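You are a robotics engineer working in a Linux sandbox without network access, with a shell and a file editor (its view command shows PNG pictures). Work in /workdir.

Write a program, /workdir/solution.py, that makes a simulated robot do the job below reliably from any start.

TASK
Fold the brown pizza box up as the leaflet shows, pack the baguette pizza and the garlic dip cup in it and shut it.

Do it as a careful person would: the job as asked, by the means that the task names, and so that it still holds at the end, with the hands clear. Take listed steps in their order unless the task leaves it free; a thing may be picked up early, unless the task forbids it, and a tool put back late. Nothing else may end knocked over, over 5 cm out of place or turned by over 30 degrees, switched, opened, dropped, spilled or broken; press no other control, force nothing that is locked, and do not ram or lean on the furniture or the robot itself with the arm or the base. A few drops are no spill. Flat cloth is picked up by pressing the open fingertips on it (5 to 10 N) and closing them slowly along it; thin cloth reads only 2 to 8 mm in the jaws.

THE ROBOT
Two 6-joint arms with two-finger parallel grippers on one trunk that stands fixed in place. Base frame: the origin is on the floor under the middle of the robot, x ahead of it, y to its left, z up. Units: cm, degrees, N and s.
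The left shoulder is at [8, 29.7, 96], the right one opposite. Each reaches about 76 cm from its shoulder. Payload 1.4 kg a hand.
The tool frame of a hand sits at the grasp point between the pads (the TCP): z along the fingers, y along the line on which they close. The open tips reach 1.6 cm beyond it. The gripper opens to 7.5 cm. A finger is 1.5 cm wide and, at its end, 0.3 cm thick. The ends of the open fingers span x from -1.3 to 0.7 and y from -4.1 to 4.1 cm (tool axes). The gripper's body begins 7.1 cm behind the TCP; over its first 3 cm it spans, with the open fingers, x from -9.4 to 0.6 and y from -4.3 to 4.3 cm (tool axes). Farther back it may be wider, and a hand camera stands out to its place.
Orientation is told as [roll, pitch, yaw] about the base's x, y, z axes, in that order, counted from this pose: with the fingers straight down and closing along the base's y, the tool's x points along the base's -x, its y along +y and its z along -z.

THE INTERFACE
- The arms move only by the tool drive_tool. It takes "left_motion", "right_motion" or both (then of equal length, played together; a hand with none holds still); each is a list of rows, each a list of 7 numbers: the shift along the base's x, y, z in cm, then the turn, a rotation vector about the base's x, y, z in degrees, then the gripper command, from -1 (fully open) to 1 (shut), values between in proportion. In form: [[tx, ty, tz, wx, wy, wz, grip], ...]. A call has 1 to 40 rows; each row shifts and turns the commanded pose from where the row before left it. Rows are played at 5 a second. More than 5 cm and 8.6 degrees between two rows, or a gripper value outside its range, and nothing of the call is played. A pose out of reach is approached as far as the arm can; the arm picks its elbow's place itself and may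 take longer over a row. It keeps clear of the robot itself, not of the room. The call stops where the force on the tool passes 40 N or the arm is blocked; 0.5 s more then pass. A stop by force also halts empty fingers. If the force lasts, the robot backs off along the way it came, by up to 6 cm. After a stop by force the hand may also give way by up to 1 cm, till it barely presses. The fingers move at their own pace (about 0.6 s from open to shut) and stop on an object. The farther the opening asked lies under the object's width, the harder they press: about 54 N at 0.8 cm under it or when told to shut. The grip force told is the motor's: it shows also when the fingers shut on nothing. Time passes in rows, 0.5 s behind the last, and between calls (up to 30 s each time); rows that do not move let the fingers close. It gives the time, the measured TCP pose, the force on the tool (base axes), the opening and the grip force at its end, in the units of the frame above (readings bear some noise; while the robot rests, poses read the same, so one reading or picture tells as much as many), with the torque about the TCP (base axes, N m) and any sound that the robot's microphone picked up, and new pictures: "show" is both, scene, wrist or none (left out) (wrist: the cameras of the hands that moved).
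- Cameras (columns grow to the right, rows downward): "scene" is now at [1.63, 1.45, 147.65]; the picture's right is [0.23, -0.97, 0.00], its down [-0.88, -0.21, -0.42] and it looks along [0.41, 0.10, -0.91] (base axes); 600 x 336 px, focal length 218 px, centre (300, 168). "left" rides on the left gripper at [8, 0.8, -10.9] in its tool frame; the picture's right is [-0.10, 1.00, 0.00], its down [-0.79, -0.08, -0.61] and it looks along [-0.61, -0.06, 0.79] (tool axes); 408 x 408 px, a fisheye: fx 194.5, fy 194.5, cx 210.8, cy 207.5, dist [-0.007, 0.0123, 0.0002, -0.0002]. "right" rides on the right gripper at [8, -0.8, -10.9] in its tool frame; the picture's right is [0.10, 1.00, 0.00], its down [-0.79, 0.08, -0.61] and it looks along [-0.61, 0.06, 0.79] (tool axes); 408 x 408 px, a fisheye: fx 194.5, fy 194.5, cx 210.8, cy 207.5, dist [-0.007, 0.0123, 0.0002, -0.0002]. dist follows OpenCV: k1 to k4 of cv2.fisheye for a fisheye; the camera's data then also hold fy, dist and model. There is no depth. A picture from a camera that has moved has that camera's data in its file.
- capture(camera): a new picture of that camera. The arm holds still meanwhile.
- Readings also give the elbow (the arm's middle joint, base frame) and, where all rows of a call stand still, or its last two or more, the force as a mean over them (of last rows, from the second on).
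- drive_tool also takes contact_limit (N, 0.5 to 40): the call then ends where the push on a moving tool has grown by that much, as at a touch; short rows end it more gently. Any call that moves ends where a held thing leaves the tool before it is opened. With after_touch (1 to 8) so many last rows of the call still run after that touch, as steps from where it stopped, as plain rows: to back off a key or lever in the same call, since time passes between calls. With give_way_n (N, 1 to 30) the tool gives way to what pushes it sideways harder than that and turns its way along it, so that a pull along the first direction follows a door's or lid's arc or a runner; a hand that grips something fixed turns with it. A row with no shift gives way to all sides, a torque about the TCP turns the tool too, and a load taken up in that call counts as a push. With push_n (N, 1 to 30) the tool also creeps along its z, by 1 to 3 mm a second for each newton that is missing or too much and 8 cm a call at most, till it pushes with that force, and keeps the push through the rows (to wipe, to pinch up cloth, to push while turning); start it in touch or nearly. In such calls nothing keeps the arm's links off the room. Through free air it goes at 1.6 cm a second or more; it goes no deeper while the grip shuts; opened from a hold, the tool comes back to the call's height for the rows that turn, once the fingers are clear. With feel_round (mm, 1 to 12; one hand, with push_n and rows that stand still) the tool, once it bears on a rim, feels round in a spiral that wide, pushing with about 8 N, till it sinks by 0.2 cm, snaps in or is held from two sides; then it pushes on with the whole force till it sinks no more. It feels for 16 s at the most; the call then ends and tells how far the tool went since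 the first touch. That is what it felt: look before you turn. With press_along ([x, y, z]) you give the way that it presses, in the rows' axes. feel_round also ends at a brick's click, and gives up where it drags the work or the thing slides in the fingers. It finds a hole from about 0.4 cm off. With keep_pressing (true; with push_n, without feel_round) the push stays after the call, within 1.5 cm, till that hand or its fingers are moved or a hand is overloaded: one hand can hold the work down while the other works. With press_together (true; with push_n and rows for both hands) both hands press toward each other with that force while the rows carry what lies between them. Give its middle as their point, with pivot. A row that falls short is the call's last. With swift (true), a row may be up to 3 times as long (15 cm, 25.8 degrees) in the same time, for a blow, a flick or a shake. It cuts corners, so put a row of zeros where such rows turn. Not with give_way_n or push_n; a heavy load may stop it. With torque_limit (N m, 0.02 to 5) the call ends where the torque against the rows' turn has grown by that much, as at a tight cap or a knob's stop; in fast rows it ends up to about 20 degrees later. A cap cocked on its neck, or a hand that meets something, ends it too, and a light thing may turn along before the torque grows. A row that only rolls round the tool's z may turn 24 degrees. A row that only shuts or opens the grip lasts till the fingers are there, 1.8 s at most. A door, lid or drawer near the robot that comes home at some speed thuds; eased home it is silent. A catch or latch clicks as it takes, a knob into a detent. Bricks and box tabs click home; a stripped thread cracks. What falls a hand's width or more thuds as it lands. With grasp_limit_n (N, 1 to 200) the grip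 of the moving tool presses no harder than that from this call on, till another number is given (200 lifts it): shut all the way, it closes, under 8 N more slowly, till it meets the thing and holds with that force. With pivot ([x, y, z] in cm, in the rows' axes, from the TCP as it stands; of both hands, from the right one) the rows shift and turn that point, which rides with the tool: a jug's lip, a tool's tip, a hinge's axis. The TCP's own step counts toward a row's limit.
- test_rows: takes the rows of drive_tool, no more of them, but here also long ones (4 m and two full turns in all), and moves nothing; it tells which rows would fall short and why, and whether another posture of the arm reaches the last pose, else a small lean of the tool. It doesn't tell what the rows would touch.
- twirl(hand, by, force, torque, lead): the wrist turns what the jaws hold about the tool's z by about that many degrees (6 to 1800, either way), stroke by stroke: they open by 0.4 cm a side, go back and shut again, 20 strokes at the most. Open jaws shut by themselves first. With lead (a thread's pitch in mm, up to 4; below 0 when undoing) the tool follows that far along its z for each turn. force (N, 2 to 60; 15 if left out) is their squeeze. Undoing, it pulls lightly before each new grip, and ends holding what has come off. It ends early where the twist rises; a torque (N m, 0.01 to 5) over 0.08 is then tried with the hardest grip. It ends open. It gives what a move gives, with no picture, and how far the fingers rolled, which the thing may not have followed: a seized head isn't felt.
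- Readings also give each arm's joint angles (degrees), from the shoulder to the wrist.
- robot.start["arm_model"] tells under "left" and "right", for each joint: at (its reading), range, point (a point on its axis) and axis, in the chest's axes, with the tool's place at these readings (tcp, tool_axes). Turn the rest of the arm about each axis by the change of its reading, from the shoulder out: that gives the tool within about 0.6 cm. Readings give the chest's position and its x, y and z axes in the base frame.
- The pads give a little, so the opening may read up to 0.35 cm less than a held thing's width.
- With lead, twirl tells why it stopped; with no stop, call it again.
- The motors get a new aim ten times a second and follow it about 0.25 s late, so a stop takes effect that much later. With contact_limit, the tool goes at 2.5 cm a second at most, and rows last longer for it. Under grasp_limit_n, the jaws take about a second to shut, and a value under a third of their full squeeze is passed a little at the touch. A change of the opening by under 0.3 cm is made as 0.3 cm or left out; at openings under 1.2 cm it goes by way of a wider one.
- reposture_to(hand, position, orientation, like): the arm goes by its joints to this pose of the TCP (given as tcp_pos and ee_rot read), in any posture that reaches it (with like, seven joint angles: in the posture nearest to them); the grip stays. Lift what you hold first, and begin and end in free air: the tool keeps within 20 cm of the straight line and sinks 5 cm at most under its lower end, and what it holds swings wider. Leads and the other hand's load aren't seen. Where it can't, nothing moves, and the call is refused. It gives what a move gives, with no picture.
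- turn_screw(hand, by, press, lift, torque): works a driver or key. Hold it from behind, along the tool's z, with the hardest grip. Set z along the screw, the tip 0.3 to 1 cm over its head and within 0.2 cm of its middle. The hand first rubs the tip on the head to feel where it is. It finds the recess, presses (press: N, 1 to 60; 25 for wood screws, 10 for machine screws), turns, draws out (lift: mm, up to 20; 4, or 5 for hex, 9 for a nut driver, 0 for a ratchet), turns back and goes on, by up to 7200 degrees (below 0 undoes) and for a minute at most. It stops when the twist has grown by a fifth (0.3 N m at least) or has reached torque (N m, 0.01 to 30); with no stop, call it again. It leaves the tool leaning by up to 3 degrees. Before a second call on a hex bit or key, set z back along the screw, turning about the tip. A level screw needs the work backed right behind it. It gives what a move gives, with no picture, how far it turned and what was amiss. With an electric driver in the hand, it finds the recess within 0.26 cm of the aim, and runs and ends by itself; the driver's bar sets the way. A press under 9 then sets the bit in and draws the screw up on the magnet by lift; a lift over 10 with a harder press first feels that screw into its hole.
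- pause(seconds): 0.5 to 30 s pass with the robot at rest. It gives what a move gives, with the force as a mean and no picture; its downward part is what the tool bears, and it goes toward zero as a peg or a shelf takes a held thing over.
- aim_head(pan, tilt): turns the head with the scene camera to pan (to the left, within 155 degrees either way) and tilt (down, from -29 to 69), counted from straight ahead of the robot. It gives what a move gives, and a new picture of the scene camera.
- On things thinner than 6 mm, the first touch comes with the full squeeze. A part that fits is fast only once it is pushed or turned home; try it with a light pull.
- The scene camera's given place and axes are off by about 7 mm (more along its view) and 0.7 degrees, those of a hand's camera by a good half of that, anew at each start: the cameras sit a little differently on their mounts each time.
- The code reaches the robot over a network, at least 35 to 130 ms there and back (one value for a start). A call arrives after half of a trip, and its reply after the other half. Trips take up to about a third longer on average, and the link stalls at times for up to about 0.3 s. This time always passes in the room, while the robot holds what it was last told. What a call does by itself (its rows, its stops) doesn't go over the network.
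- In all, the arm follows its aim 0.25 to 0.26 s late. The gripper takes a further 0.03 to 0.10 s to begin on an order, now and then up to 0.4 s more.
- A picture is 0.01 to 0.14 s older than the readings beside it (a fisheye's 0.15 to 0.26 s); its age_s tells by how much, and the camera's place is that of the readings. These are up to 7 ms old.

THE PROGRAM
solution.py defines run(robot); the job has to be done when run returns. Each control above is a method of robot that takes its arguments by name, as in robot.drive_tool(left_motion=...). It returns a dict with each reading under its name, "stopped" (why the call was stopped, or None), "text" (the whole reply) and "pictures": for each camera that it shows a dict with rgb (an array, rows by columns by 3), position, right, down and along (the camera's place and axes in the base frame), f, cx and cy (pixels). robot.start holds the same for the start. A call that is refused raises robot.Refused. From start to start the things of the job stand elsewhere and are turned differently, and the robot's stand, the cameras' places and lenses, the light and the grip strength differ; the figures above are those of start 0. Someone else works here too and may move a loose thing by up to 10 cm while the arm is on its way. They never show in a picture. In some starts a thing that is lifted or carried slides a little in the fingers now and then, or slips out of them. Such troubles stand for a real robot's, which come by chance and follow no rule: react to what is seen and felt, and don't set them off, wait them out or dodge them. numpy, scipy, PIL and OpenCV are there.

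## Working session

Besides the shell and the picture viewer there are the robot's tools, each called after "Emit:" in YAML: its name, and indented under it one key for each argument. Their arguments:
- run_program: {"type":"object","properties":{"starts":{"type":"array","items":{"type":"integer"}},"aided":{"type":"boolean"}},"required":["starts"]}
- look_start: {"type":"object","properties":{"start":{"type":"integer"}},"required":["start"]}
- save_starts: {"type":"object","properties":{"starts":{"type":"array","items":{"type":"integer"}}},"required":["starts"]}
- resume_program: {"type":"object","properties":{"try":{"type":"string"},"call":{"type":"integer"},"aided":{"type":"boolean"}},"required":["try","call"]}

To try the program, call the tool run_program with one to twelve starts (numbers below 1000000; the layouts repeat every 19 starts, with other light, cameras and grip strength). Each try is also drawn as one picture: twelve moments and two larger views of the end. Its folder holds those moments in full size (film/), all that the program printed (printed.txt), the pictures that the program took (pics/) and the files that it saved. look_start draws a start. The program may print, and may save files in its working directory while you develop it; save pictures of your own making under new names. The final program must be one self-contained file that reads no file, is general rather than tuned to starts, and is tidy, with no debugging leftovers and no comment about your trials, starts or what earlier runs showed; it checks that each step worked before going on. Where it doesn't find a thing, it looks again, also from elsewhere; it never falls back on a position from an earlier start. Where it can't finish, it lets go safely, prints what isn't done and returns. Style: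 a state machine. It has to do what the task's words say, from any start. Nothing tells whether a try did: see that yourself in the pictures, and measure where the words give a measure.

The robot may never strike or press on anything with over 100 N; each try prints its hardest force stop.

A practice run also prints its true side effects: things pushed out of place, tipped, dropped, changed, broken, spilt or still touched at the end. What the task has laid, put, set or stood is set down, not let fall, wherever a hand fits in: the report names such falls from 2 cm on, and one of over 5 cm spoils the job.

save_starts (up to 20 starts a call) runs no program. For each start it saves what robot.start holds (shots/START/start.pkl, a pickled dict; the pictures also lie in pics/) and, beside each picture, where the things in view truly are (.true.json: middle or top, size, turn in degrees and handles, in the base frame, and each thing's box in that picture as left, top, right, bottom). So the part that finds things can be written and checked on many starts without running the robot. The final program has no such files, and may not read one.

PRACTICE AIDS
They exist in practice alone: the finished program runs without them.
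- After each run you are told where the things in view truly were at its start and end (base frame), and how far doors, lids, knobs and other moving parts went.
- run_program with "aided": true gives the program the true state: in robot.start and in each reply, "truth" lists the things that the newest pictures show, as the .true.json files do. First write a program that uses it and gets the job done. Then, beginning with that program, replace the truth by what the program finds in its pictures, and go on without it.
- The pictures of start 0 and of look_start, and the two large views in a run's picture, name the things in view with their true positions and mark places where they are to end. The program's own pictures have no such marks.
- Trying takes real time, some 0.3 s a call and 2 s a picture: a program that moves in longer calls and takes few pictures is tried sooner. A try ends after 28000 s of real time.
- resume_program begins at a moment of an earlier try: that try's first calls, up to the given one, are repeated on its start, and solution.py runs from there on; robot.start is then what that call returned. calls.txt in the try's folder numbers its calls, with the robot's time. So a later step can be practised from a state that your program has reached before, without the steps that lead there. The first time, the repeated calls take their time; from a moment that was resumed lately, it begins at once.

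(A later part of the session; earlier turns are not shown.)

View /workdir/runs/089_start100/film.png

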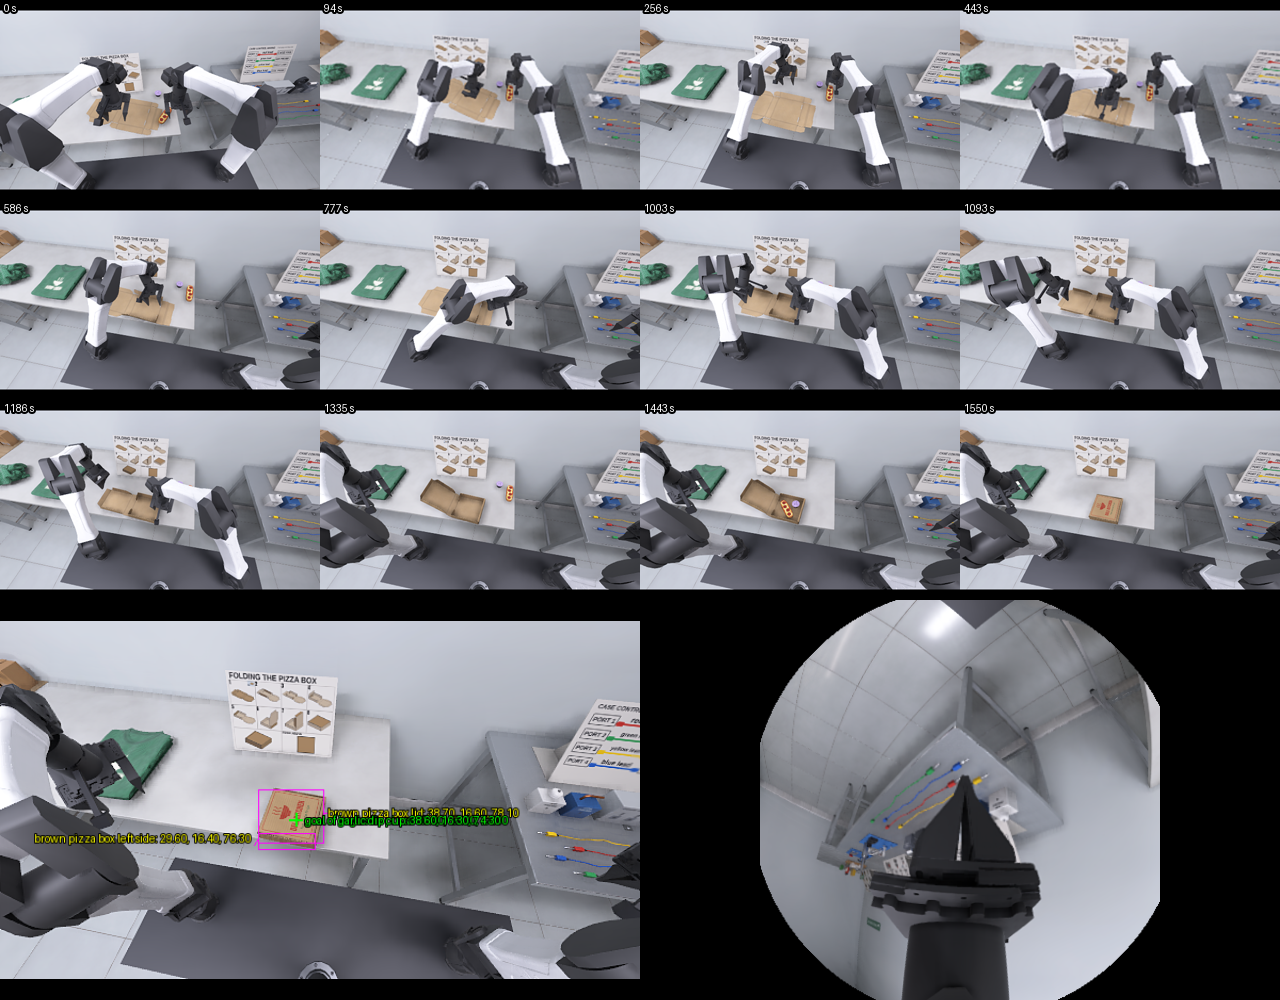

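```bash
cd /workdir && cat > sheet.py <<'E'
import sys,glob,cv2,json,numpy as np
run=sys.argv[1]; starts=sys.argv[2:]
def brown_centre(im):
    f=im.astype(float); b,g,r=f[...,0],f[...,1],f[...,2]
    m=((r-b)/(r+1)>0.22)&(r>g)&(g>b)&(r>60)
    n,l,st,c=cv2.connectedComponentsWithStats(cv2.morphologyEx(np.uint8(m),cv2.MORPH_CLOSE,np.ones((5,5))))
    h,w=m.shape
    sc=[st[i,4]/(1+(np.hypot(c[i,0]-w/2,c[i,1]-h/2)/80)**4) for i in range(1,n)]
    return c[1+int(np.argmax(sc))]
def crop(im,c,half,size):
    c=np.clip(np.int32(c),half,np.array(im.shape[1::-1])-half)
    return cv2.resize(im[c[1]-half:c[1]+half,c[0]-half:c[0]+half],(size,size),interpolation=cv2.INTER_CUBIC)
rows=[]
for s in starts:
    d=f'runs/{run}_start{s}'
    sc=sorted(glob.glob(d+'/pics/*_scene.png')); wr=sorted(glob.glob(d+'/pics/*_left.png')+glob.glob(d+'/pics/*_right.png'))
    a=cv2.imread(sc[-3]); b=cv2.imread(sc[-1]); e=cv2.imread(sorted(glob.glob(d+'/film/*.png'))[-1]); w=cv2.imread(wr[-1])
    c=brown_centre(b)
    ims=[crop(a,c,70,300),crop(e,brown_centre(e),50,300),crop(w,(210,150),120,300)[::-1,::-1].copy()]
    cv2.putText(ims[0],s,(5,22),0,0.8,(0,0,255),2)
    rows.append(np.hstack(ims))
while len(rows)%2: rows.append(rows[0]*0)
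cv2.imwrite('view/sheet.png',np.vstack([np.hstack(rows[i:i+2]) for i in range(0,len(rows),2)]))
E
python3 sheet.py 089 100 101 102 103 104 105 && cp view/sheet.png view/sheet_a.png && python3 sheet.py 089 106 107 108 109 110 111 && cp view/sheet.png view/sheet_b.png
```

```text
(no output)
```

View /workdir/view/sheet_a.png

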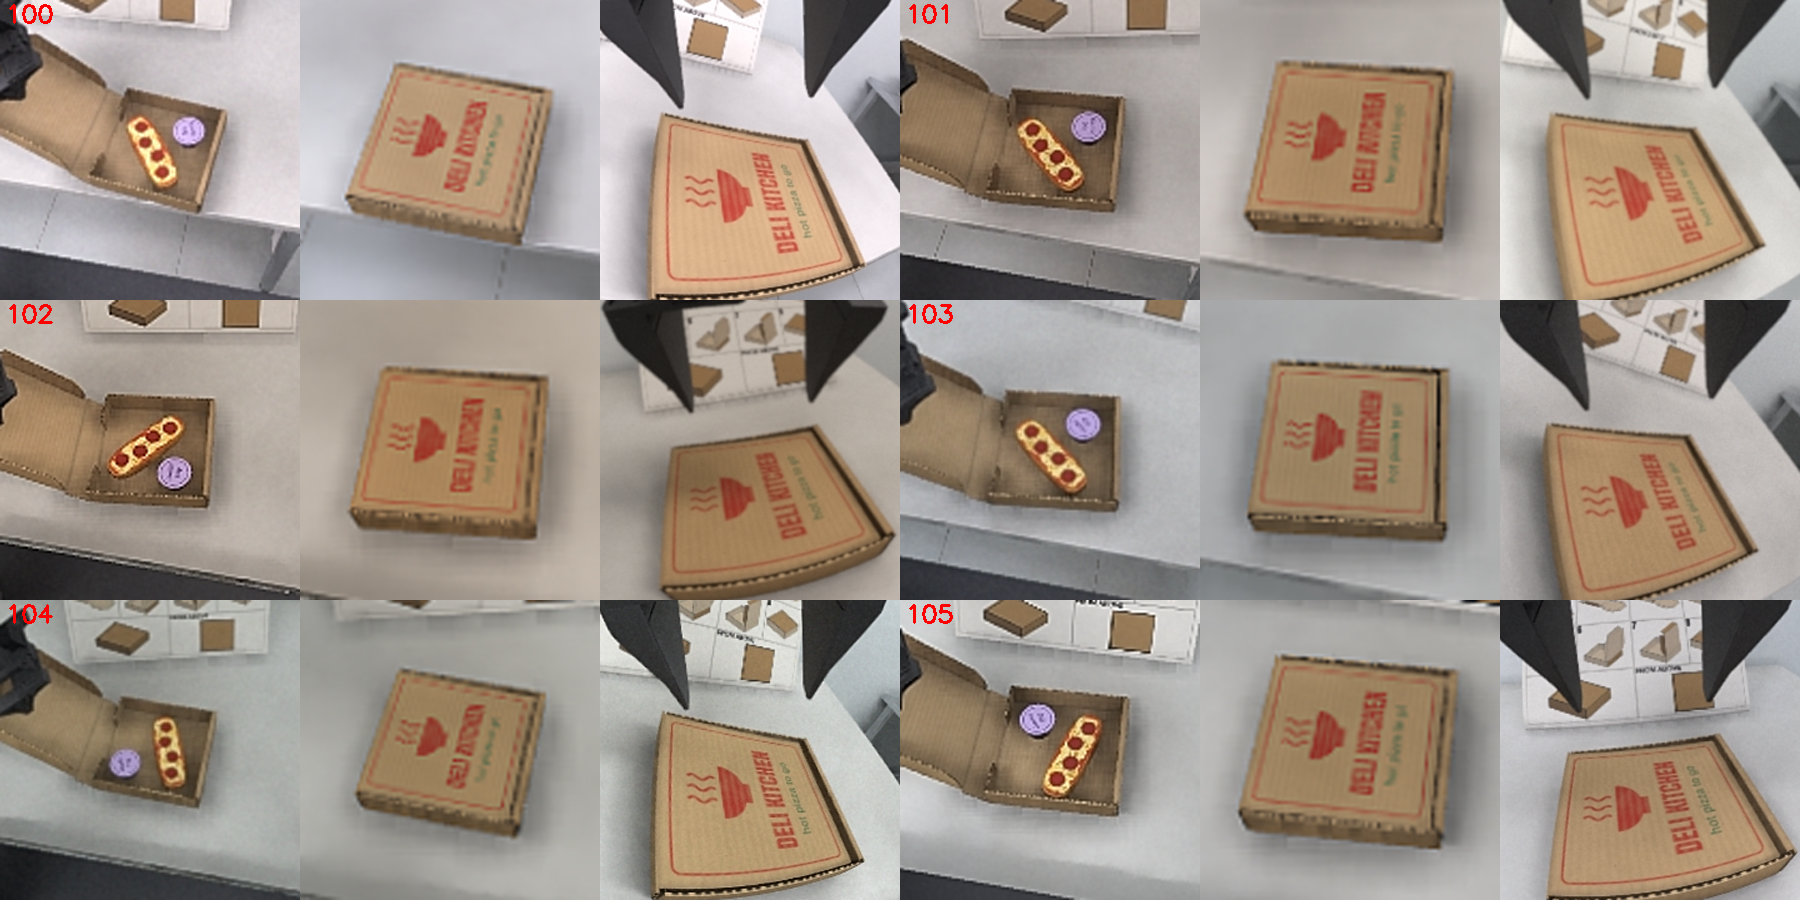

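View /workdir/view/sheet_b.png

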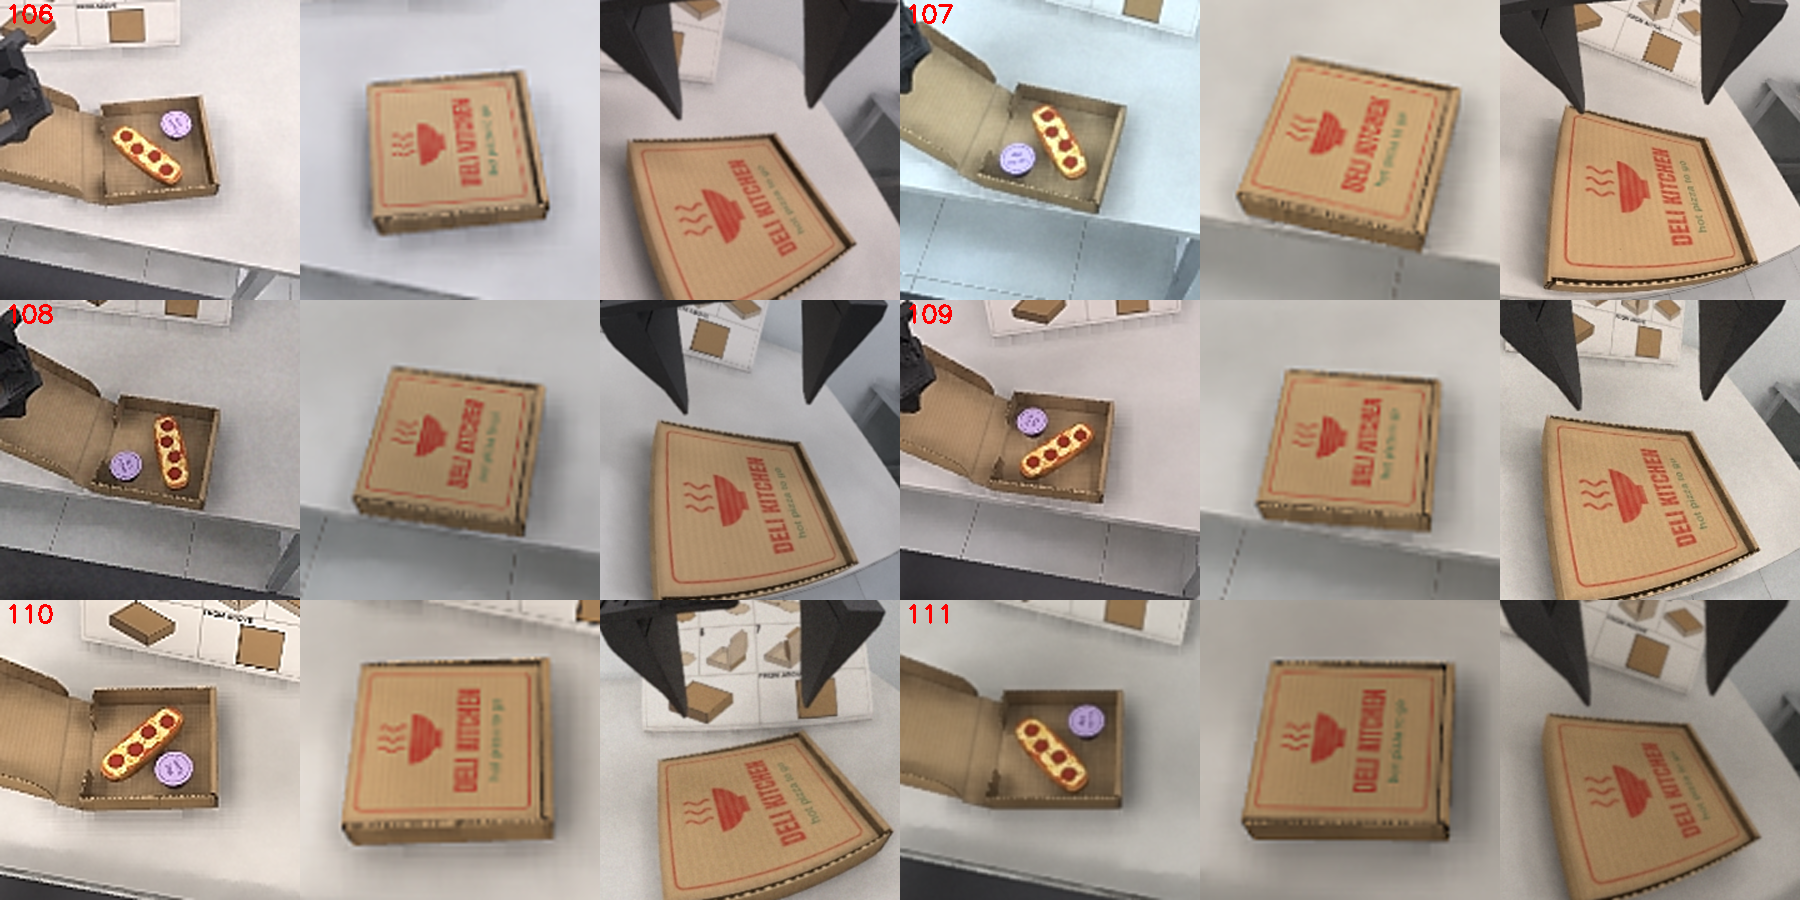

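Emit:
run_program:
  starts: [112,113,114,115,116,117,118]
  aided: false

```text
start 112: the program ran to its end; ended at 1505 s after 607 calls; force stops 0; side effects: none; picture: runs/090_start112/film.png
truly, at the start (base frame, cm): brown pizza box middle [42.3, 20.7, 74.1], turned 12.0 degrees; baguette pizza middle [34.1, -9.7, 75.3], turned 177.0 degrees; brown pizza box inside top [42.3, 20.9, 74.3], turned 12.0 degrees; garlic dip cup middle [59.6, -11.3, 75.4], turned -24.0 degrees; brown pizza box left side middle [31.3, 18.5, 74.1], turned to 0.0 degrees (shut 90.0, open 0.0); brown pizza box left back ear middle [29.0, 29.9, 74.1], turned to 0.0 degrees (shut 90.0, open 0.0); brown pizza box back wall middle [39.9, 32.2, 74.1], turned to -0.0 degrees (shut 90.0, open 0.0); brown pizza box left front ear middle [33.7, 6.8, 74.1], turned to -0.0 degrees (shut 90.0, open 0.0); brown pizza box left lid wing middle [27.6, 41.4, 74.1], turned to 0.0 degrees (shut 90.0, open 0.0); brown pizza box front wall middle [44.6, 9.2, 74.1], turned to -0.0 degrees (shut 90.0, open 0.0); brown pizza box lid middle [37.7, 43.2, 74.1], turned to 0.0 degrees (shut 90.0, open 0.0); brown pizza box right side middle [53.3, 23.0, 74.1], turned to 0.0 degrees (shut 90.0, open 0.0); brown pizza box wall top middle [45.1, 6.8, 74.1], turned to 0.0 degrees (shut 90.0, open 0.0); brown pizza box right back ear middle [50.9, 34.4, 74.1], turned to 0.0 degrees (shut 90.0, open 0.0); brown pizza box inner wall middle [45.6, 4.4, 74.1], turned to 0.0 degrees (shut 90.0, open 0.0); brown pizza box right front ear middle [55.7, 11.3, 74.1], turned to -0.0 degrees (shut 90.0, open 0.0)
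truly, at the end (base frame, cm): brown pizza box inside top [38.6, 14.3, 74.3], turned 4.0 degrees; brown pizza box left back ear middle [31.2, 22.7, 76.3], turned to 92.3 degrees (shut 90.0, open 0.0); brown pizza box back wall middle [37.8, 23.7, 76.3], turned to 89.0 degrees (shut 90.0, open 0.0)
truly, parts that move: brown pizza box left side turns from 90 (shut) to 0 (open) degrees: 0 at the start, 0 to 146.5 on the way, 89.4 at the end; brown pizza box left back ear turns from 90 (shut) to 0 (open) degrees: 0 at the start, -27.9 to 168.4 on the way, 92.3 at the end; brown pizza box back wall turns from 90 (shut) to 0 (open) degrees: -0 at the start, -0.1 to 90.7 on the way, 89 at the end; brown pizza box left front ear turns from 90 (shut) to 0 (open) degrees: -0 at the start, -27.9 to 150.9 on the way, 89.5 at the end; brown pizza box left lid wing turns from 90 (shut) to 0 (open) degrees: 0 at the start, 0 to 160.7 on the way, 92.4 at the end; brown pizza box front wall turns from 90 (shut) to 0 (open) degrees: -0 at the start, -0.1 to 90.8 on the way, 89.4 at the end; brown pizza box lid turns from 90 (shut) to 0 (open) degrees: 0 at the start, -0.7 to 93.1 on the way, 93.1 at the end; brown pizza box right side turns from 90 (shut) to 0 (open) degrees: 0 at the start, 0 to 150.4 on the way, 89.4 at the end
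The box is folded, packed and shut.

start 113: the program ran to its end; ended at 1584 s after 636 calls; force stops 1, the hardest at 40 N; side effects: none; picture: runs/090_start113/film.png
truly, at the start (base frame, cm): brown pizza box middle [51.8, 13.3, 74.1], turned 23.0 degrees; baguette pizza middle [61.2, -16.1, 75.3], turned -153.0 degrees; brown pizza box inside top [51.7, 13.4, 74.3], turned 23.0 degrees; garlic dip cup middle [42.5, -14.6, 75.4], turned -89.0 degrees; brown pizza box left back ear middle [36.9, 19.6, 74.1], turned to 0.0 degrees (shut 90.0, open 0.0); brown pizza box left side middle [41.5, 8.9, 74.1], turned to 0.0 degrees (shut 90.0, open 0.0); brown pizza box left lid wing middle [33.2, 30.6, 74.1], turned to 0.0 degrees (shut 90.0, open 0.0); brown pizza box back wall middle [47.1, 24.1, 74.1], turned to -0.0 degrees (shut 90.0, open 0.0); brown pizza box lid middle [42.7, 34.4, 74.1], turned to 0.0 degrees (shut 90.0, open 0.0); brown pizza box left front ear middle [46.2, -2.1, 74.1], turned to 0.0 degrees (shut 90.0, open 0.0); brown pizza box right back ear middle [57.5, 28.4, 74.1], turned to 0.0 degrees (shut 90.0, open 0.0); brown pizza box front wall middle [56.4, 2.5, 74.1], turned to -0.0 degrees (shut 90.0, open 0.0); brown pizza box right side middle [62.1, 17.7, 74.1], turned to 0.0 degrees (shut 90.0, open 0.0); brown pizza box right lid wing middle [52.0, 38.7, 74.1], turned to 0.0 degrees (shut 90.0, open 0.0); brown pizza box lid flap middle [38.5, 44.2, 74.1], turned to 0.0 degrees (shut 90.0, open 0.0); brown pizza box wall top middle [57.4, 0.2, 74.1], turned to 0.0 degrees (shut 90.0, open 0.0)
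truly, at the end (base frame, cm): brown pizza box inside top [44.8, 16.0, 74.3], turned -1.0 degrees; brown pizza box left back ear middle [38.3, 25.1, 76.3], turned to 92.1 degrees (shut 90.0, open 0.0); brown pizza box back wall middle [44.9, 25.5, 76.3], turned to 89.0 degrees (shut 90.0, open 0.0)
truly, parts that move: brown pizza box left back ear turns from 90 (shut) to 0 (open) degrees: 0 at the start, -26.6 to 172 on the way, 92.1 at the end; brown pizza box left side turns from 90 (shut) to 0 (open) degrees: 0 at the start, 0 to 145.6 on the way, 89.4 at the end; brown pizza box left lid wing turns from 90 (shut) to 0 (open) degrees: 0 at the start, 0 to 157.2 on the way, 90.5 at the end; brown pizza box back wall turns from 90 (shut) to 0 (open) degrees: -0 at the start, -0.1 to 90.6 on the way, 89 at the end; brown pizza box lid turns from 90 (shut) to 0 (open) degrees: 0 at the start, -0.8 to 93.1 on the way, 93.1 at the end; brown pizza box left front ear turns from 90 (shut) to 0 (open) degrees: 0 at the start, -26.6 to 156.8 on the way, 89.5 at the end; brown pizza box right back ear turns from 90 (shut) to 0 (open) degrees: 0 at the start, -40.4 to 163.3 on the way, 89.5 at the end; brown pizza box front wall turns from 90 (shut) to 0 (open) degrees: -0 at the start, -0.1 to 90.7 on the way, 89.4 at the end
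The box is folded, packed and shut.

start 114: the program ran to its end; ended at 1581 s after 632 calls; force stops 0; side effects: none; picture: runs/090_start114/film.png
truly, at the start (base frame, cm): brown pizza box middle [40.0, 25.4, 74.1], turned -15.0 degrees; baguette pizza middle [43.1, -3.2, 75.3], turned -5.0 degrees; brown pizza box inside top [40.0, 25.6, 74.3], turned -15.0 degrees; garlic dip cup middle [61.0, 14.1, 75.4], turned 53.0 degrees; brown pizza box left side middle [29.1, 28.3, 74.1], turned to 0.0 degrees (shut 90.0, open 0.0); brown pizza box left front ear middle [26.1, 16.8, 74.1], turned to -0.0 degrees (shut 90.0, open 0.0); brown pizza box left back ear middle [32.2, 39.6, 74.1], turned to 0.0 degrees (shut 90.0, open 0.0); brown pizza box front wall middle [36.9, 14.1, 74.1], turned to -0.0 degrees (shut 90.0, open 0.0); brown pizza box wall top middle [36.3, 11.7, 74.1], turned to 0.0 degrees (shut 90.0, open 0.0); brown pizza box back wall middle [43.0, 36.8, 74.1], turned to -0.0 degrees (shut 90.0, open 0.0); brown pizza box inner wall middle [35.7, 9.3, 74.1], turned to 0.0 degrees (shut 90.0, open 0.0); brown pizza box right side middle [50.8, 22.5, 74.1], turned to 0.0 degrees (shut 90.0, open 0.0); brown pizza box right front ear middle [47.7, 11.0, 74.1], turned to -0.0 degrees (shut 90.0, open 0.0); brown pizza box left lid wing middle [36.1, 50.5, 74.1], turned to 0.0 degrees (shut 90.0, open 0.0); brown pizza box right back ear middle [53.8, 33.8, 74.1], turned to 0.0 degrees (shut 90.0, open 0.0); brown pizza box lid middle [45.9, 47.6, 74.1], turned to 0.0 degrees (shut 90.0, open 0.0)
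truly, at the end (base frame, cm): brown pizza box inside top [39.2, 15.8, 74.3], turned -2.0 degrees; brown pizza box left back ear middle [33.0, 25.0, 76.3], turned to 91.9 degrees (shut 90.0, open 0.0); brown pizza box back wall middle [39.6, 25.2, 76.3], turned to 88.9 degrees (shut 90.0, open 0.0); brown pizza box left lid wing middle [30.7, 16.3, 76.4], turned to 90.3 degrees (shut 90.0, open 0.0); brown pizza box left side middle [30.2, 16.0, 76.3], turned to 89.4 degrees (shut 90.0, open 0.0)
truly, parts that move: brown pizza box left side turns from 90 (shut) to 0 (open) degrees: 0 at the start, 0 to 146.1 on the way, 89.4 at the end; brown pizza box left front ear turns from 90 (shut) to 0 (open) degrees: -0 at the start, -27.6 to 155.6 on the way, 89.5 at the end; brown pizza box left back ear turns from 90 (shut) to 0 (open) degrees: 0 at the start, -27.5 to 165.4 on the way, 91.9 at the end; brown pizza box front wall turns from 90 (shut) to 0 (open) degrees: -0 at the start, -0.1 to 90.9 on the way, 89.4 at the end; brown pizza box wall top turns from 90 (shut) to 0 (open) degrees: 0 at the start, 0 to 98.1 on the way, 82.2 at the end; brown pizza box back wall turns from 90 (shut) to 0 (open) degrees: -0 at the start, -0.1 to 90.6 on the way, 88.9 at the end; brown pizza box inner wall turns from 90 (shut) to 0 (open) degrees: 0 at the start, 0 to 109.2 on the way, 96.8 at the end; brown pizza box right side turns from 90 (shut) to 0 (open) degrees: 0 at the start, 0 to 148.6 on the way, 89.4 at the end
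The box is folded, packed and shut.

start 115: the program ran to its end; ended at 1444 s after 579 calls; force stops 0; side effects: none; picture: runs/090_start115/film.png
truly, at the start (base frame, cm): brown pizza box middle [48.4, 15.7, 74.1], turned -8.0 degrees; baguette pizza middle [40.5, -15.4, 75.3], turned 47.0 degrees; brown pizza box inside top [48.5, 15.9, 74.3], turned -8.0 degrees; garlic dip cup middle [66.9, -14.9, 75.4], turned 3.0 degrees; brown pizza box left lid wing middle [41.6, 40.1, 74.1], turned to 0.0 degrees (shut 90.0, open 0.0); brown pizza box inner wall middle [46.1, -0.8, 74.1], turned to 0.0 degrees (shut 90.0, open 0.0); brown pizza box wall top middle [46.4, 1.6, 74.1], turned to 0.0 degrees (shut 90.0, open 0.0); brown pizza box left front ear middle [35.7, 5.5, 74.1], turned to -0.0 degrees (shut 90.0, open 0.0); brown pizza box lid flap middle [53.2, 49.0, 74.1], turned to 0.0 degrees (shut 90.0, open 0.0); brown pizza box front wall middle [46.8, 4.1, 74.1], turned to -0.0 degrees (shut 90.0, open 0.0); brown pizza box lid middle [51.7, 38.4, 74.1], turned to 0.0 degrees (shut 90.0, open 0.0); brown pizza box left back ear middle [39.0, 28.8, 74.1], turned to 0.0 degrees (shut 90.0, open 0.0); brown pizza box right front ear middle [57.8, 2.3, 74.1], turned to -0.0 degrees (shut 90.0, open 0.0); brown pizza box back wall middle [50.1, 27.3, 74.1], turned to -0.0 degrees (shut 90.0, open 0.0); brown pizza box left side middle [37.3, 17.3, 74.1], turned to 0.0 degrees (shut 90.0, open 0.0); brown pizza box right lid wing middle [61.9, 37.2, 74.1], turned to 0.0 degrees (shut 90.0, open 0.0)
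truly, at the end (base frame, cm): brown pizza box middle [40.3, 18.1, 74.1], turned 1.0 degrees; brown pizza box inside top [40.3, 18.3, 74.3], turned 1.0 degrees; brown pizza box left back ear middle [33.5, 27.2, 76.3], turned to 90.6 degrees (shut 90.0, open 0.0); brown pizza box back wall middle [40.2, 27.7, 76.3], turned to 87.9 degrees (shut 90.0, open 0.0); brown pizza box left lid wing middle [31.7, 18.4, 76.4], turned to 88.5 degrees (shut 90.0, open 0.0); brown pizza box left side middle [31.2, 18.0, 76.3], turned to 89.5 degrees (shut 90.0, open 0.0); brown pizza box lid middle [40.3, 18.7, 78.1], turned to 94.2 degrees (shut 90.0, open 0.0)
truly, parts that move: brown pizza box left lid wing turns from 90 (shut) to 0 (open) degrees: 0 at the start, 0 to 154.2 on the way, 88.5 at the end; brown pizza box inner wall turns from 90 (shut) to 0 (open) degrees: 0 at the start, -0.1 to 108.7 on the way, 94.6 at the end; brown pizza box wall top turns from 90 (shut) to 0 (open) degrees: 0 at the start, 0 to 97.6 on the way, 84.4 at the end; brown pizza box left front ear turns from 90 (shut) to 0 (open) degrees: -0 at the start, -41.7 to 155.9 on the way, 89.5 at the end; brown pizza box lid flap turns from 90 (shut) to 0 (open) degrees: 0 at the start, 0 to 125.3 on the way, 85.6 at the end; brown pizza box front wall turns from 90 (shut) to 0 (open) degrees: -0 at the start, -0.1 to 90.6 on the way, 89.3 at the end; brown pizza box lid turns from 90 (shut) to 0 (open) degrees: 0 at the start, -0.8 to 94.2 on the way, 94.2 at the end; brown pizza box left back ear turns from 90 (shut) to 0 (open) degrees: 0 at the start, -41.6 to 170.1 on the way, 90.6 at the end
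The box is folded, packed and shut.

start 116: the program ran to its end; ended at 1599 s after 636 calls; force stops 0; side effects: none; picture: runs/090_start116/film.png
truly, at the start (base frame, cm): brown pizza box middle [39.1, 21.7, 74.1], turned 15.0 degrees; baguette pizza middle [30.0, -1.8, 75.3], turned -38.0 degrees; brown pizza box inside top [39.1, 21.8, 74.3], turned 15.0 degrees; garlic dip cup middle [57.3, -10.7, 75.4], turned -122.0 degrees; brown pizza box back wall middle [36.2, 33.0, 74.1], turned to -0.0 degrees (shut 90.0, open 0.0); brown pizza box left back ear middle [25.4, 30.1, 74.1], turned to 0.0 degrees (shut 90.0, open 0.0); brown pizza box left side middle [28.3, 18.8, 74.1], turned to 0.0 degrees (shut 90.0, open 0.0); brown pizza box right back ear middle [47.0, 35.8, 74.1], turned to 0.0 degrees (shut 90.0, open 0.0); brown pizza box right side middle [50.0, 24.5, 74.1], turned to 0.0 degrees (shut 90.0, open 0.0); brown pizza box lid middle [33.3, 43.8, 74.1], turned to 0.0 degrees (shut 90.0, open 0.0); brown pizza box left lid wing middle [23.3, 41.5, 74.1], turned to 0.0 degrees (shut 90.0, open 0.0); brown pizza box front wall middle [42.1, 10.3, 74.1], turned to -0.0 degrees (shut 90.0, open 0.0); brown pizza box left front ear middle [31.3, 7.3, 74.1], turned to -0.0 degrees (shut 90.0, open 0.0); brown pizza box right lid wing middle [43.2, 46.7, 74.1], turned to 0.0 degrees (shut 90.0, open 0.0); brown pizza box wall top middle [42.8, 7.9, 74.1], turned to 0.0 degrees (shut 90.0, open 0.0); brown pizza box right front ear middle [53.0, 13.0, 74.1], turned to -0.0 degrees (shut 90.0, open 0.0)
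truly, at the end (base frame, cm): brown pizza box middle [37.2, 16.0, 74.1], turned 6.0 degrees; brown pizza box inside top [37.2, 16.2, 74.3], turned 6.0 degrees; brown pizza box left back ear middle [29.7, 24.5, 76.3], turned to 89.3 degrees (shut 90.0, open 0.0); brown pizza box back wall middle [36.2, 25.6, 76.3], turned to 87.2 degrees (shut 90.0, open 0.0); brown pizza box left lid wing middle [28.6, 15.6, 76.4], turned to 88.5 degrees (shut 90.0, open 0.0); brown pizza box lid middle [37.2, 16.7, 78.1], turned to 94.9 degrees (shut 90.0, open 0.0); brown pizza box left side middle [28.2, 15.1, 76.3], turned to 89.6 degrees (shut 90.0, open 0.0)
truly, parts that move: brown pizza box back wall turns from 90 (shut) to 0 (open) degrees: -0 at the start, -0.1 to 90.6 on the way, 87.2 at the end; brown pizza box left back ear turns from 90 (shut) to 0 (open) degrees: 0 at the start, -44.5 to 172 on the way, 89.3 at the end; brown pizza box left side turns from 90 (shut) to 0 (open) degrees: 0 at the start, 0 to 151.3 on the way, 89.6 at the end; brown pizza box right back ear turns from 90 (shut) to 0 (open) degrees: 0 at the start, -44.6 to 158.6 on the way, 89.3 at the end; brown pizza box right side turns from 90 (shut) to 0 (open) degrees: 0 at the start, 0 to 150.6 on the way, 89.5 at the end; brown pizza box lid turns from 90 (shut) to 0 (open) degrees: 0 at the start, -0.8 to 94.9 on the way, 94.9 at the end; brown pizza box left lid wing turns from 90 (shut) to 0 (open) degrees: 0 at the start, 0 to 153.9 on the way, 88.5 at the end; brown pizza box front wall turns from 90 (shut) to 0 (open) degrees: -0 at the start, -0.1 to 90.6 on the way, 89.3 at the end
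The box is folded, packed and shut.

start 117: the program ran to its end; ended at 1895 s after 722 calls; force stops 1, the hardest at 40 N; side effects: none; picture: runs/090_start117/film.png
truly, at the start (base frame, cm): brown pizza box middle [36.3, 5.9, 74.1], turned -15.0 degrees; baguette pizza middle [29.3, -15.7, 75.3], turned -175.0 degrees; brown pizza box inside top [36.3, 6.0, 74.3], turned -15.0 degrees; garlic dip cup middle [60.7, -15.1, 75.4], turned -156.0 degrees; brown pizza box left side middle [25.4, 8.7, 74.1], turned to 0.0 degrees (shut 90.0, open 0.0); brown pizza box inner wall middle [32.1, -10.3, 74.1], turned to 0.0 degrees (shut 90.0, open 0.0); brown pizza box back wall middle [39.2, 17.2, 74.1], turned to -0.0 degrees (shut 90.0, open 0.0); brown pizza box left back ear middle [28.4, 20.0, 74.1], turned to 0.0 degrees (shut 90.0, open 0.0); brown pizza box wall top middle [32.7, -7.9, 74.1], turned to 0.0 degrees (shut 90.0, open 0.0); brown pizza box front wall middle [33.3, -5.5, 74.1], turned to -0.0 degrees (shut 90.0, open 0.0); brown pizza box left front ear middle [22.4, -2.9, 74.1], turned to -0.0 degrees (shut 90.0, open 0.0); brown pizza box right front ear middle [44.1, -8.5, 74.1], turned to -0.0 degrees (shut 90.0, open 0.0); brown pizza box right side middle [47.1, 3.0, 74.1], turned to 0.0 degrees (shut 90.0, open 0.0); brown pizza box right back ear middle [50.0, 14.3, 74.1], turned to 0.0 degrees (shut 90.0, open 0.0); brown pizza box lid middle [42.1, 28.0, 74.1], turned to 0.0 degrees (shut 90.0, open 0.0); brown pizza box left lid wing middle [32.2, 30.9, 74.1], turned to 0.0 degrees (shut 90.0, open 0.0)
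truly, at the end (base frame, cm): brown pizza box inside top [39.1, 19.9, 74.3], turned 15.0 degrees; brown pizza box left back ear middle [30.3, 26.9, 76.3], turned to 90.3 degrees (shut 90.0, open 0.0); brown pizza box back wall middle [36.6, 29.1, 76.3], turned to 87.7 degrees (shut 90.0, open 0.0); brown pizza box lid middle [39.0, 20.4, 78.1], turned to 94.4 degrees (shut 90.0, open 0.0); brown pizza box left lid wing middle [30.8, 17.9, 76.4], turned to 91.0 degrees (shut 90.0, open 0.0); brown pizza box left side middle [30.4, 17.4, 76.3], turned to 89.5 degrees (shut 90.0, open 0.0)
truly, parts that move: brown pizza box left side turns from 90 (shut) to 0 (open) degrees: 0 at the start, 0 to 147.3 on the way, 89.5 at the end; brown pizza box inner wall turns from 90 (shut) to 0 (open) degrees: 0 at the start, 0 to 109 on the way, 98.3 at the end; brown pizza box back wall turns from 90 (shut) to 0 (open) degrees: -0 at the start, -0.1 to 90.6 on the way, 87.7 at the end; brown pizza box left back ear turns from 90 (shut) to 0 (open) degrees: 0 at the start, -30.7 to 172 on the way, 90.3 at the end; brown pizza box wall top turns from 90 (shut) to 0 (open) degrees: 0 at the start, 0 to 97.6 on the way, 80.6 at the end; brown pizza box front wall turns from 90 (shut) to 0 (open) degrees: -0 at the start, -0.1 to 90.8 on the way, 89.4 at the end; brown pizza box left front ear turns from 90 (shut) to 0 (open) degrees: -0 at the start, -30.7 to 153.4 on the way, 89.5 at the end; brown pizza box right front ear turns from 90 (shut) to 0 (open) degrees: -0 at the start, -49.3 to 146.5 on the way, 89.6 at the end
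pack: the cup has been moved
The box is folded, packed and shut.

start 118: the program ran to its end; ended at 1715 s after 668 calls; force stops 0; side effects: none; picture: runs/090_start118/film.png
truly, at the start (base frame, cm): brown pizza box middle [43.2, 31.5, 74.1], turned 9.0 degrees; baguette pizza middle [40.6, -1.4, 75.3], turned 18.0 degrees; brown pizza box inside top [43.1, 31.7, 74.3], turned 9.0 degrees; garlic dip cup middle [59.2, -0.4, 75.4], turned -167.0 degrees; brown pizza box left side middle [32.1, 29.7, 74.1], turned to 0.0 degrees (shut 90.0, open 0.0); brown pizza box left front ear middle [34.1, 17.9, 74.1], turned to -0.0 degrees (shut 90.0, open 0.0); brown pizza box left back ear middle [30.2, 41.2, 74.1], turned to 0.0 degrees (shut 90.0, open 0.0); brown pizza box front wall middle [45.1, 20.0, 74.1], turned to -0.0 degrees (shut 90.0, open 0.0); brown pizza box back wall middle [41.2, 43.1, 74.1], turned to -0.0 degrees (shut 90.0, open 0.0); brown pizza box wall top middle [45.5, 17.5, 74.1], turned to 0.0 degrees (shut 90.0, open 0.0); brown pizza box inner wall middle [45.9, 15.1, 74.1], turned to 0.0 degrees (shut 90.0, open 0.0); brown pizza box right side middle [54.2, 33.4, 74.1], turned to 0.0 degrees (shut 90.0, open 0.0); brown pizza box right front ear middle [56.2, 21.6, 74.1], turned to -0.0 degrees (shut 90.0, open 0.0); brown pizza box right back ear middle [52.3, 44.9, 74.1], turned to 0.0 degrees (shut 90.0, open 0.0); brown pizza box left lid wing middle [29.2, 52.8, 74.1], turned to 0.0 degrees (shut 90.0, open 0.0); brown pizza box lid middle [39.4, 54.2, 74.1], turned to 0.0 degrees (shut 90.0, open 0.0)
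truly, at the end (base frame, cm): brown pizza box inside top [39.1, 21.6, 74.3], turned -1.0 degrees; brown pizza box left back ear middle [32.6, 30.7, 76.3], turned to 89.5 degrees (shut 90.0, open 0.0); brown pizza box back wall middle [39.2, 31.0, 76.3], turned to 88.0 degrees (shut 90.0, open 0.0); brown pizza box left lid wing middle [30.4, 21.9, 76.4], turned to 87.9 degrees (shut 90.0, open 0.0); brown pizza box left side middle [30.0, 21.5, 76.3], turned to 90.0 degrees (shut 90.0, open 0.0); brown pizza box lid middle [39.1, 22.0, 78.1], turned to 94.0 degrees (shut 90.0, open 0.0)
truly, parts that move: brown pizza box left side turns from 90 (shut) to 0 (open) degrees: 0 at the start, 0 to 151.4 on the way, 90 at the end; brown pizza box left front ear turns from 90 (shut) to 0 (open) degrees: -0 at the start, -47.9 to 148.8 on the way, 89.6 at the end; brown pizza box left back ear turns from 90 (shut) to 0 (open) degrees: 0 at the start, -47.9 to 169.5 on the way, 89.5 at the end; brown pizza box front wall turns from 90 (shut) to 0 (open) degrees: -0 at the start, -0.1 to 90.9 on the way, 89.3 at the end; brown pizza box back wall turns from 90 (shut) to 0 (open) degrees: -0 at the start, -0.1 to 90.7 on the way, 88 at the end; brown pizza box wall top turns from 90 (shut) to 0 (open) degrees: 0 at the start, 0 to 97.7 on the way, 85.4 at the end; brown pizza box inner wall turns from 90 (shut) to 0 (open) degrees: 0 at the start, 0 to 109.4 on the way, 93.6 at the end; brown pizza box right side turns from 90 (shut) to 0 (open) degrees: 0 at the start, 0 to 150.8 on the way, 89.5 at the end
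pack: the baguette is not in the fingers
pack: the baguette is not in the fingers
pack: the baguette is not in the fingers
pack: the baguette is not in the fingers
The box is folded, packed and shut.
```

```bash
cd /workdir && python3 sheet.py 090 112 113 114 115 116 117 118 && tail -130 runs/090_start118/calls.txt | cut -c1-170
```

```text
539 1298.2 s drive_tool
540 1298.3 s capture
541 1302.4 s drive_tool
542 1302.5 s capture
543 1303.9 s drive_tool
544 1305.5 s drive_tool
545 1313.5 s drive_tool
546 1316.7 s drive_tool
547 1318.5 s drive_tool
548 1320.5 s drive_tool
549 1326.5 s drive_tool
550 1327.6 s aim_head
551 1327.8 s capture
552 1335.0 s aim_head
553 1335.2 s capture
554 1347.3 s drive_tool
555 1347.4 s capture
556 1352.7 s drive_tool
557 1352.8 s capture
558 1354.2 s drive_tool
559 1355.8 s drive_tool
560 1363.8 s drive_tool
561 1367.0 s drive_tool
562 1368.8 s drive_tool
563 1370.8 s drive_tool
564 1376.8 s drive_tool
565 1377.9 s aim_head
566 1378.0 s capture
567 1386.0 s aim_head
568 1386.1 s capture
569 1398.2 s drive_tool
570 1398.3 s capture
571 1403.7 s drive_tool
572 1403.8 s capture
573 1405.2 s drive_tool
574 1406.8 s drive_tool
575 1414.8 s drive_tool
576 1418.0 s drive_tool
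577 1419.8 s drive_tool
578 1421.8 s drive_tool
579 1427.8 s drive_tool
580 1428.9 s aim_head
581 1429.0 s capture
582 1436.3 s aim_head
583 1436.4 s capture
584 1448.7 s drive_tool
585 1448.8 s capture
586 1454.5 s drive_tool
587 1454.6 s capture
588 1456.0 s drive_tool
589 1457.6 s drive_tool
590 1465.6 s drive_tool
591 1468.8 s drive_tool
592 1477.4 s drive_tool
593 1478.4 s drive_tool
594 1480.2 s drive_tool
595 1481.4 s drive_tool
596 1489.9 s drive_tool
597 1491.0 s aim_head
598 1491.1 s capture
599 1498.6 s aim_head
600 1498.7 s capture
601 1510.3 s drive_tool
602 1510.4 s capture
603 1516.0 s drive_tool
604 1524.7 s drive_tool
605 1526.5 s drive_tool
606 1526.6 s capture
607 1528.1 s drive_tool
608 1529.7 s drive_tool
609 1534.7 s drive_tool
610 1543.3 s drive_tool
611 1544.5 s drive_tool
612 1544.6 s capture
613 1544.9 s capture
614 1547.9 s drive_tool
615 1550.3 s drive_tool
616 1550.4 s capture
617 1552.0 s drive_tool
618 1558.7 s drive_tool
619 1559.8 s aim_head
620 1559.8 s capture
621 1570.3 s drive_tool
622 1570.4 s capture
623 1575.0 s drive_tool
624 1575.2 s capture
625 1582.6 s drive_tool
626 1582.7 s capture
627 1584.0 s drive_tool
628 1585.5 s drive_tool
629 1590.3 s drive_tool
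630 1596.8 s drive_tool
631 1596.9 s capture
632 1597.1 s capture
633 1600.0 s drive_tool
634 1602.4 s drive_tool
635 1602.5 s capture
636 1603.8 s drive_tool
637 1610.1 s drive_tool
638 1611.2 s aim_head
639 1611.3 s capture
640 1621.7 s drive_tool
641 1621.8 s capture
642 1623.8 s drive_tool
643 1624.0 s capture
644 1628.9 s drive_tool
645 1629.1 s capture
646 1629.5 s capture
647 1637.5 s drive_tool
648 1637.6 s capture
649 1639.1 s drive_tool
650 1644.1 s drive_tool
651 1649.3 s drive_tool
652 1649.4 s capture
653 1656.6 s drive_tool
654 1661.0 s drive_tool
655 1663.4 s drive_tool
656 1665.2 s drive_tool
657 1668.0 s drive_tool
658 1676.6 s drive_tool
659 1680.8 s drive_tool
660 1683.6 s drive_tool
661 1687.5 s drive_tool
662 1691.9 s drive_tool
663 1699.8 s drive_tool
664 1700.9 s aim_head
665 1701.0 s capture
666 1710.2 s drive_tool
667 1710.3 s capture
668 1714.6 s drive_tool
```

View /workdir/view/sheet.png

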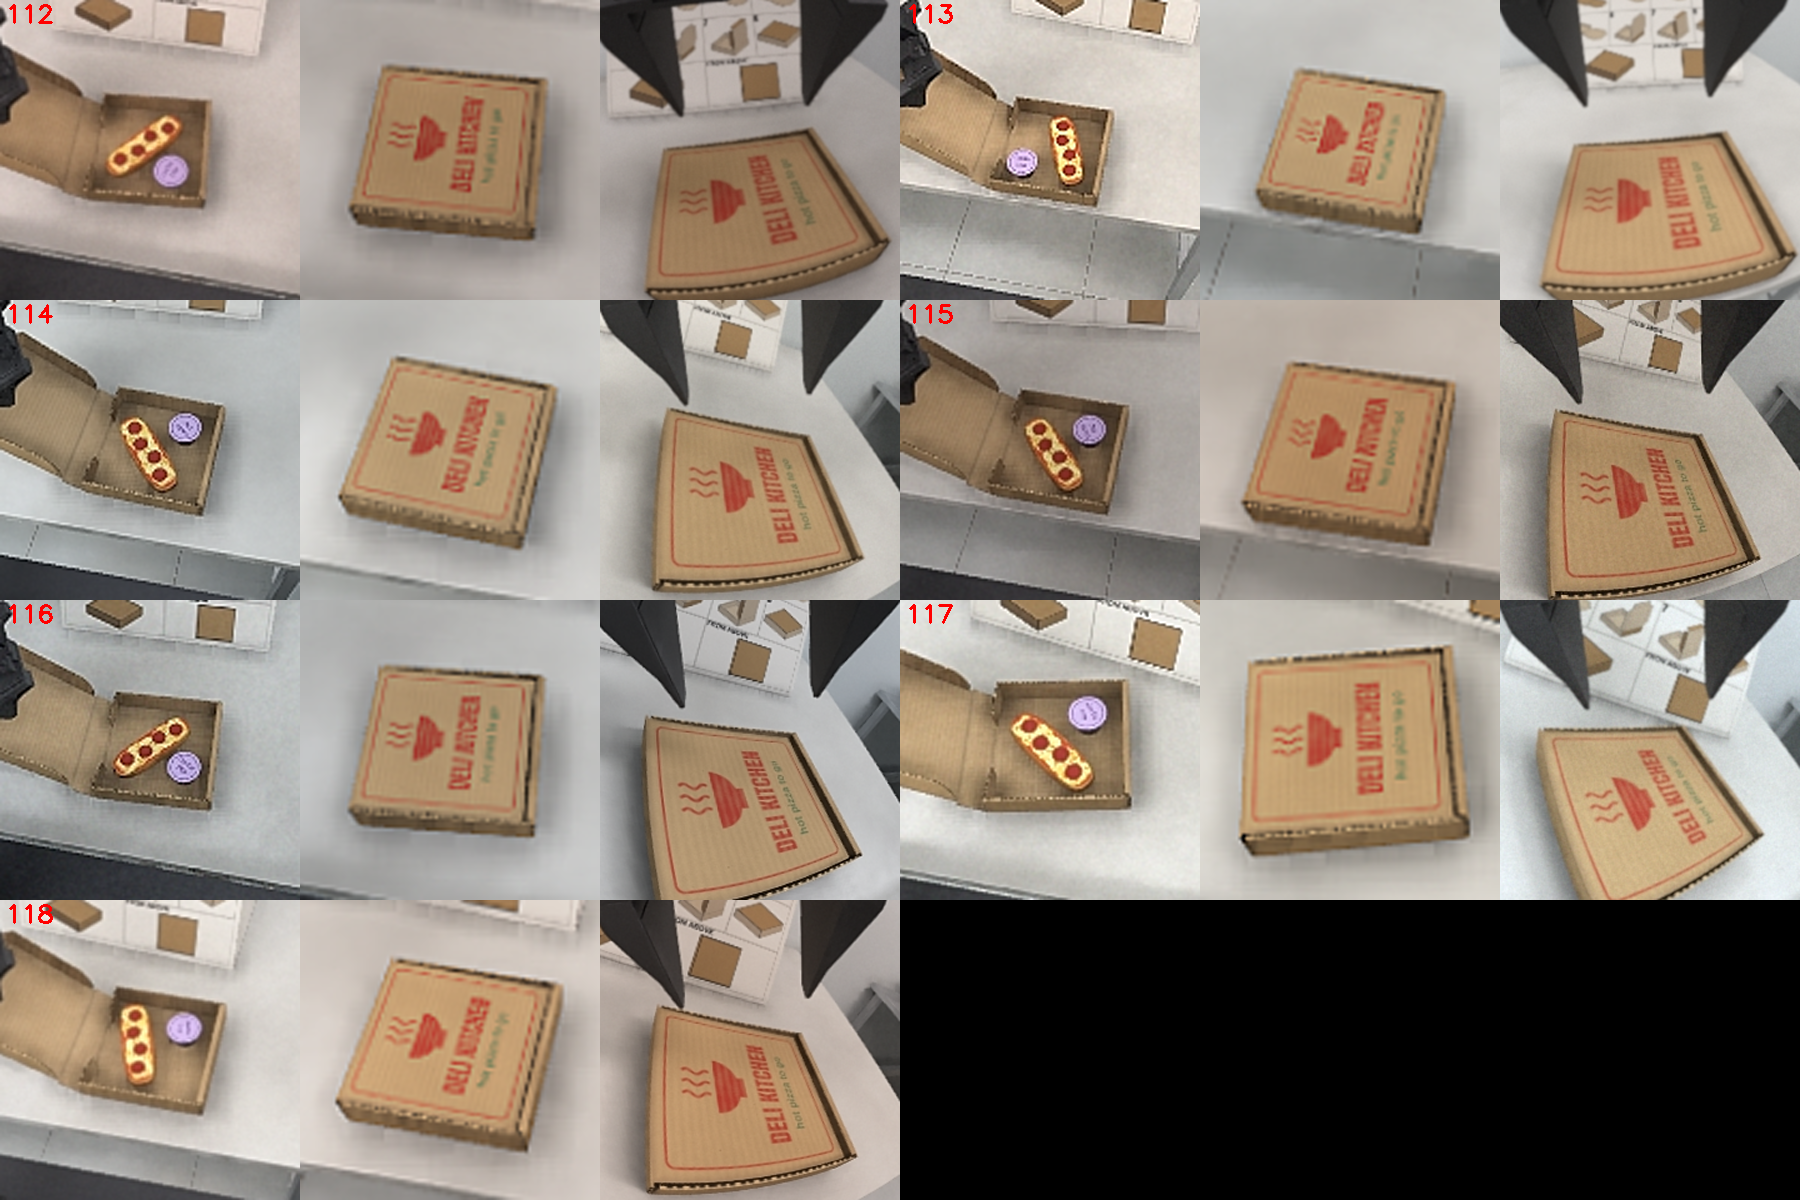

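```bash
cd /workdir && ls -la src && grep -n "not in the fingers" -r src
```

```text
total 160
drwxr-xr-x 2 agent agent  4096 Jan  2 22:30 .
drwxr-xr-x 9 agent agent  4096 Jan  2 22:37 ..
-rw-r--r-- 1 agent agent  1974 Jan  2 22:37 a_head.py
-rw-r--r-- 1 agent agent 10668 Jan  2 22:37 b_arm.py
-rw-r--r-- 1 agent agent  6741 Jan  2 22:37 c_box.py
-rw-r--r-- 1 agent agent 20885 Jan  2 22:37 d_sight.py
-rw-r--r-- 1 agent agent  6845 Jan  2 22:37 e_bench.py
-rw-r--r-- 1 agent agent 10827 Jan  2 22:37 f_moves.py
-rw-r--r-- 1 agent agent  5980 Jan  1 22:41 g_fold.py
-rw-r--r-- 1 agent agent  3054 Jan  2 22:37 h_ears.py
-rw-r--r-- 1 agent agent  5043 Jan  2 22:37 i_front.py
-rw-r--r-- 1 agent agent  5475 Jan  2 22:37 j_lid.py
-rw-r--r-- 1 agent agent  2509 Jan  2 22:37 k_food.py
-rw-r--r-- 1 agent agent  6543 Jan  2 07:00 l_layout.py
-rw-r--r-- 1 agent agent 17240 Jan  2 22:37 m_work.py
-rw-r--r-- 1 agent agent 16025 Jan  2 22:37 n_folder.py
-rw-r--r-- 1 agent agent  5540 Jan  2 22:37 p_job.py
src/m_work.py:319:            raise Setback('the %s is not in the fingers' % name)
```

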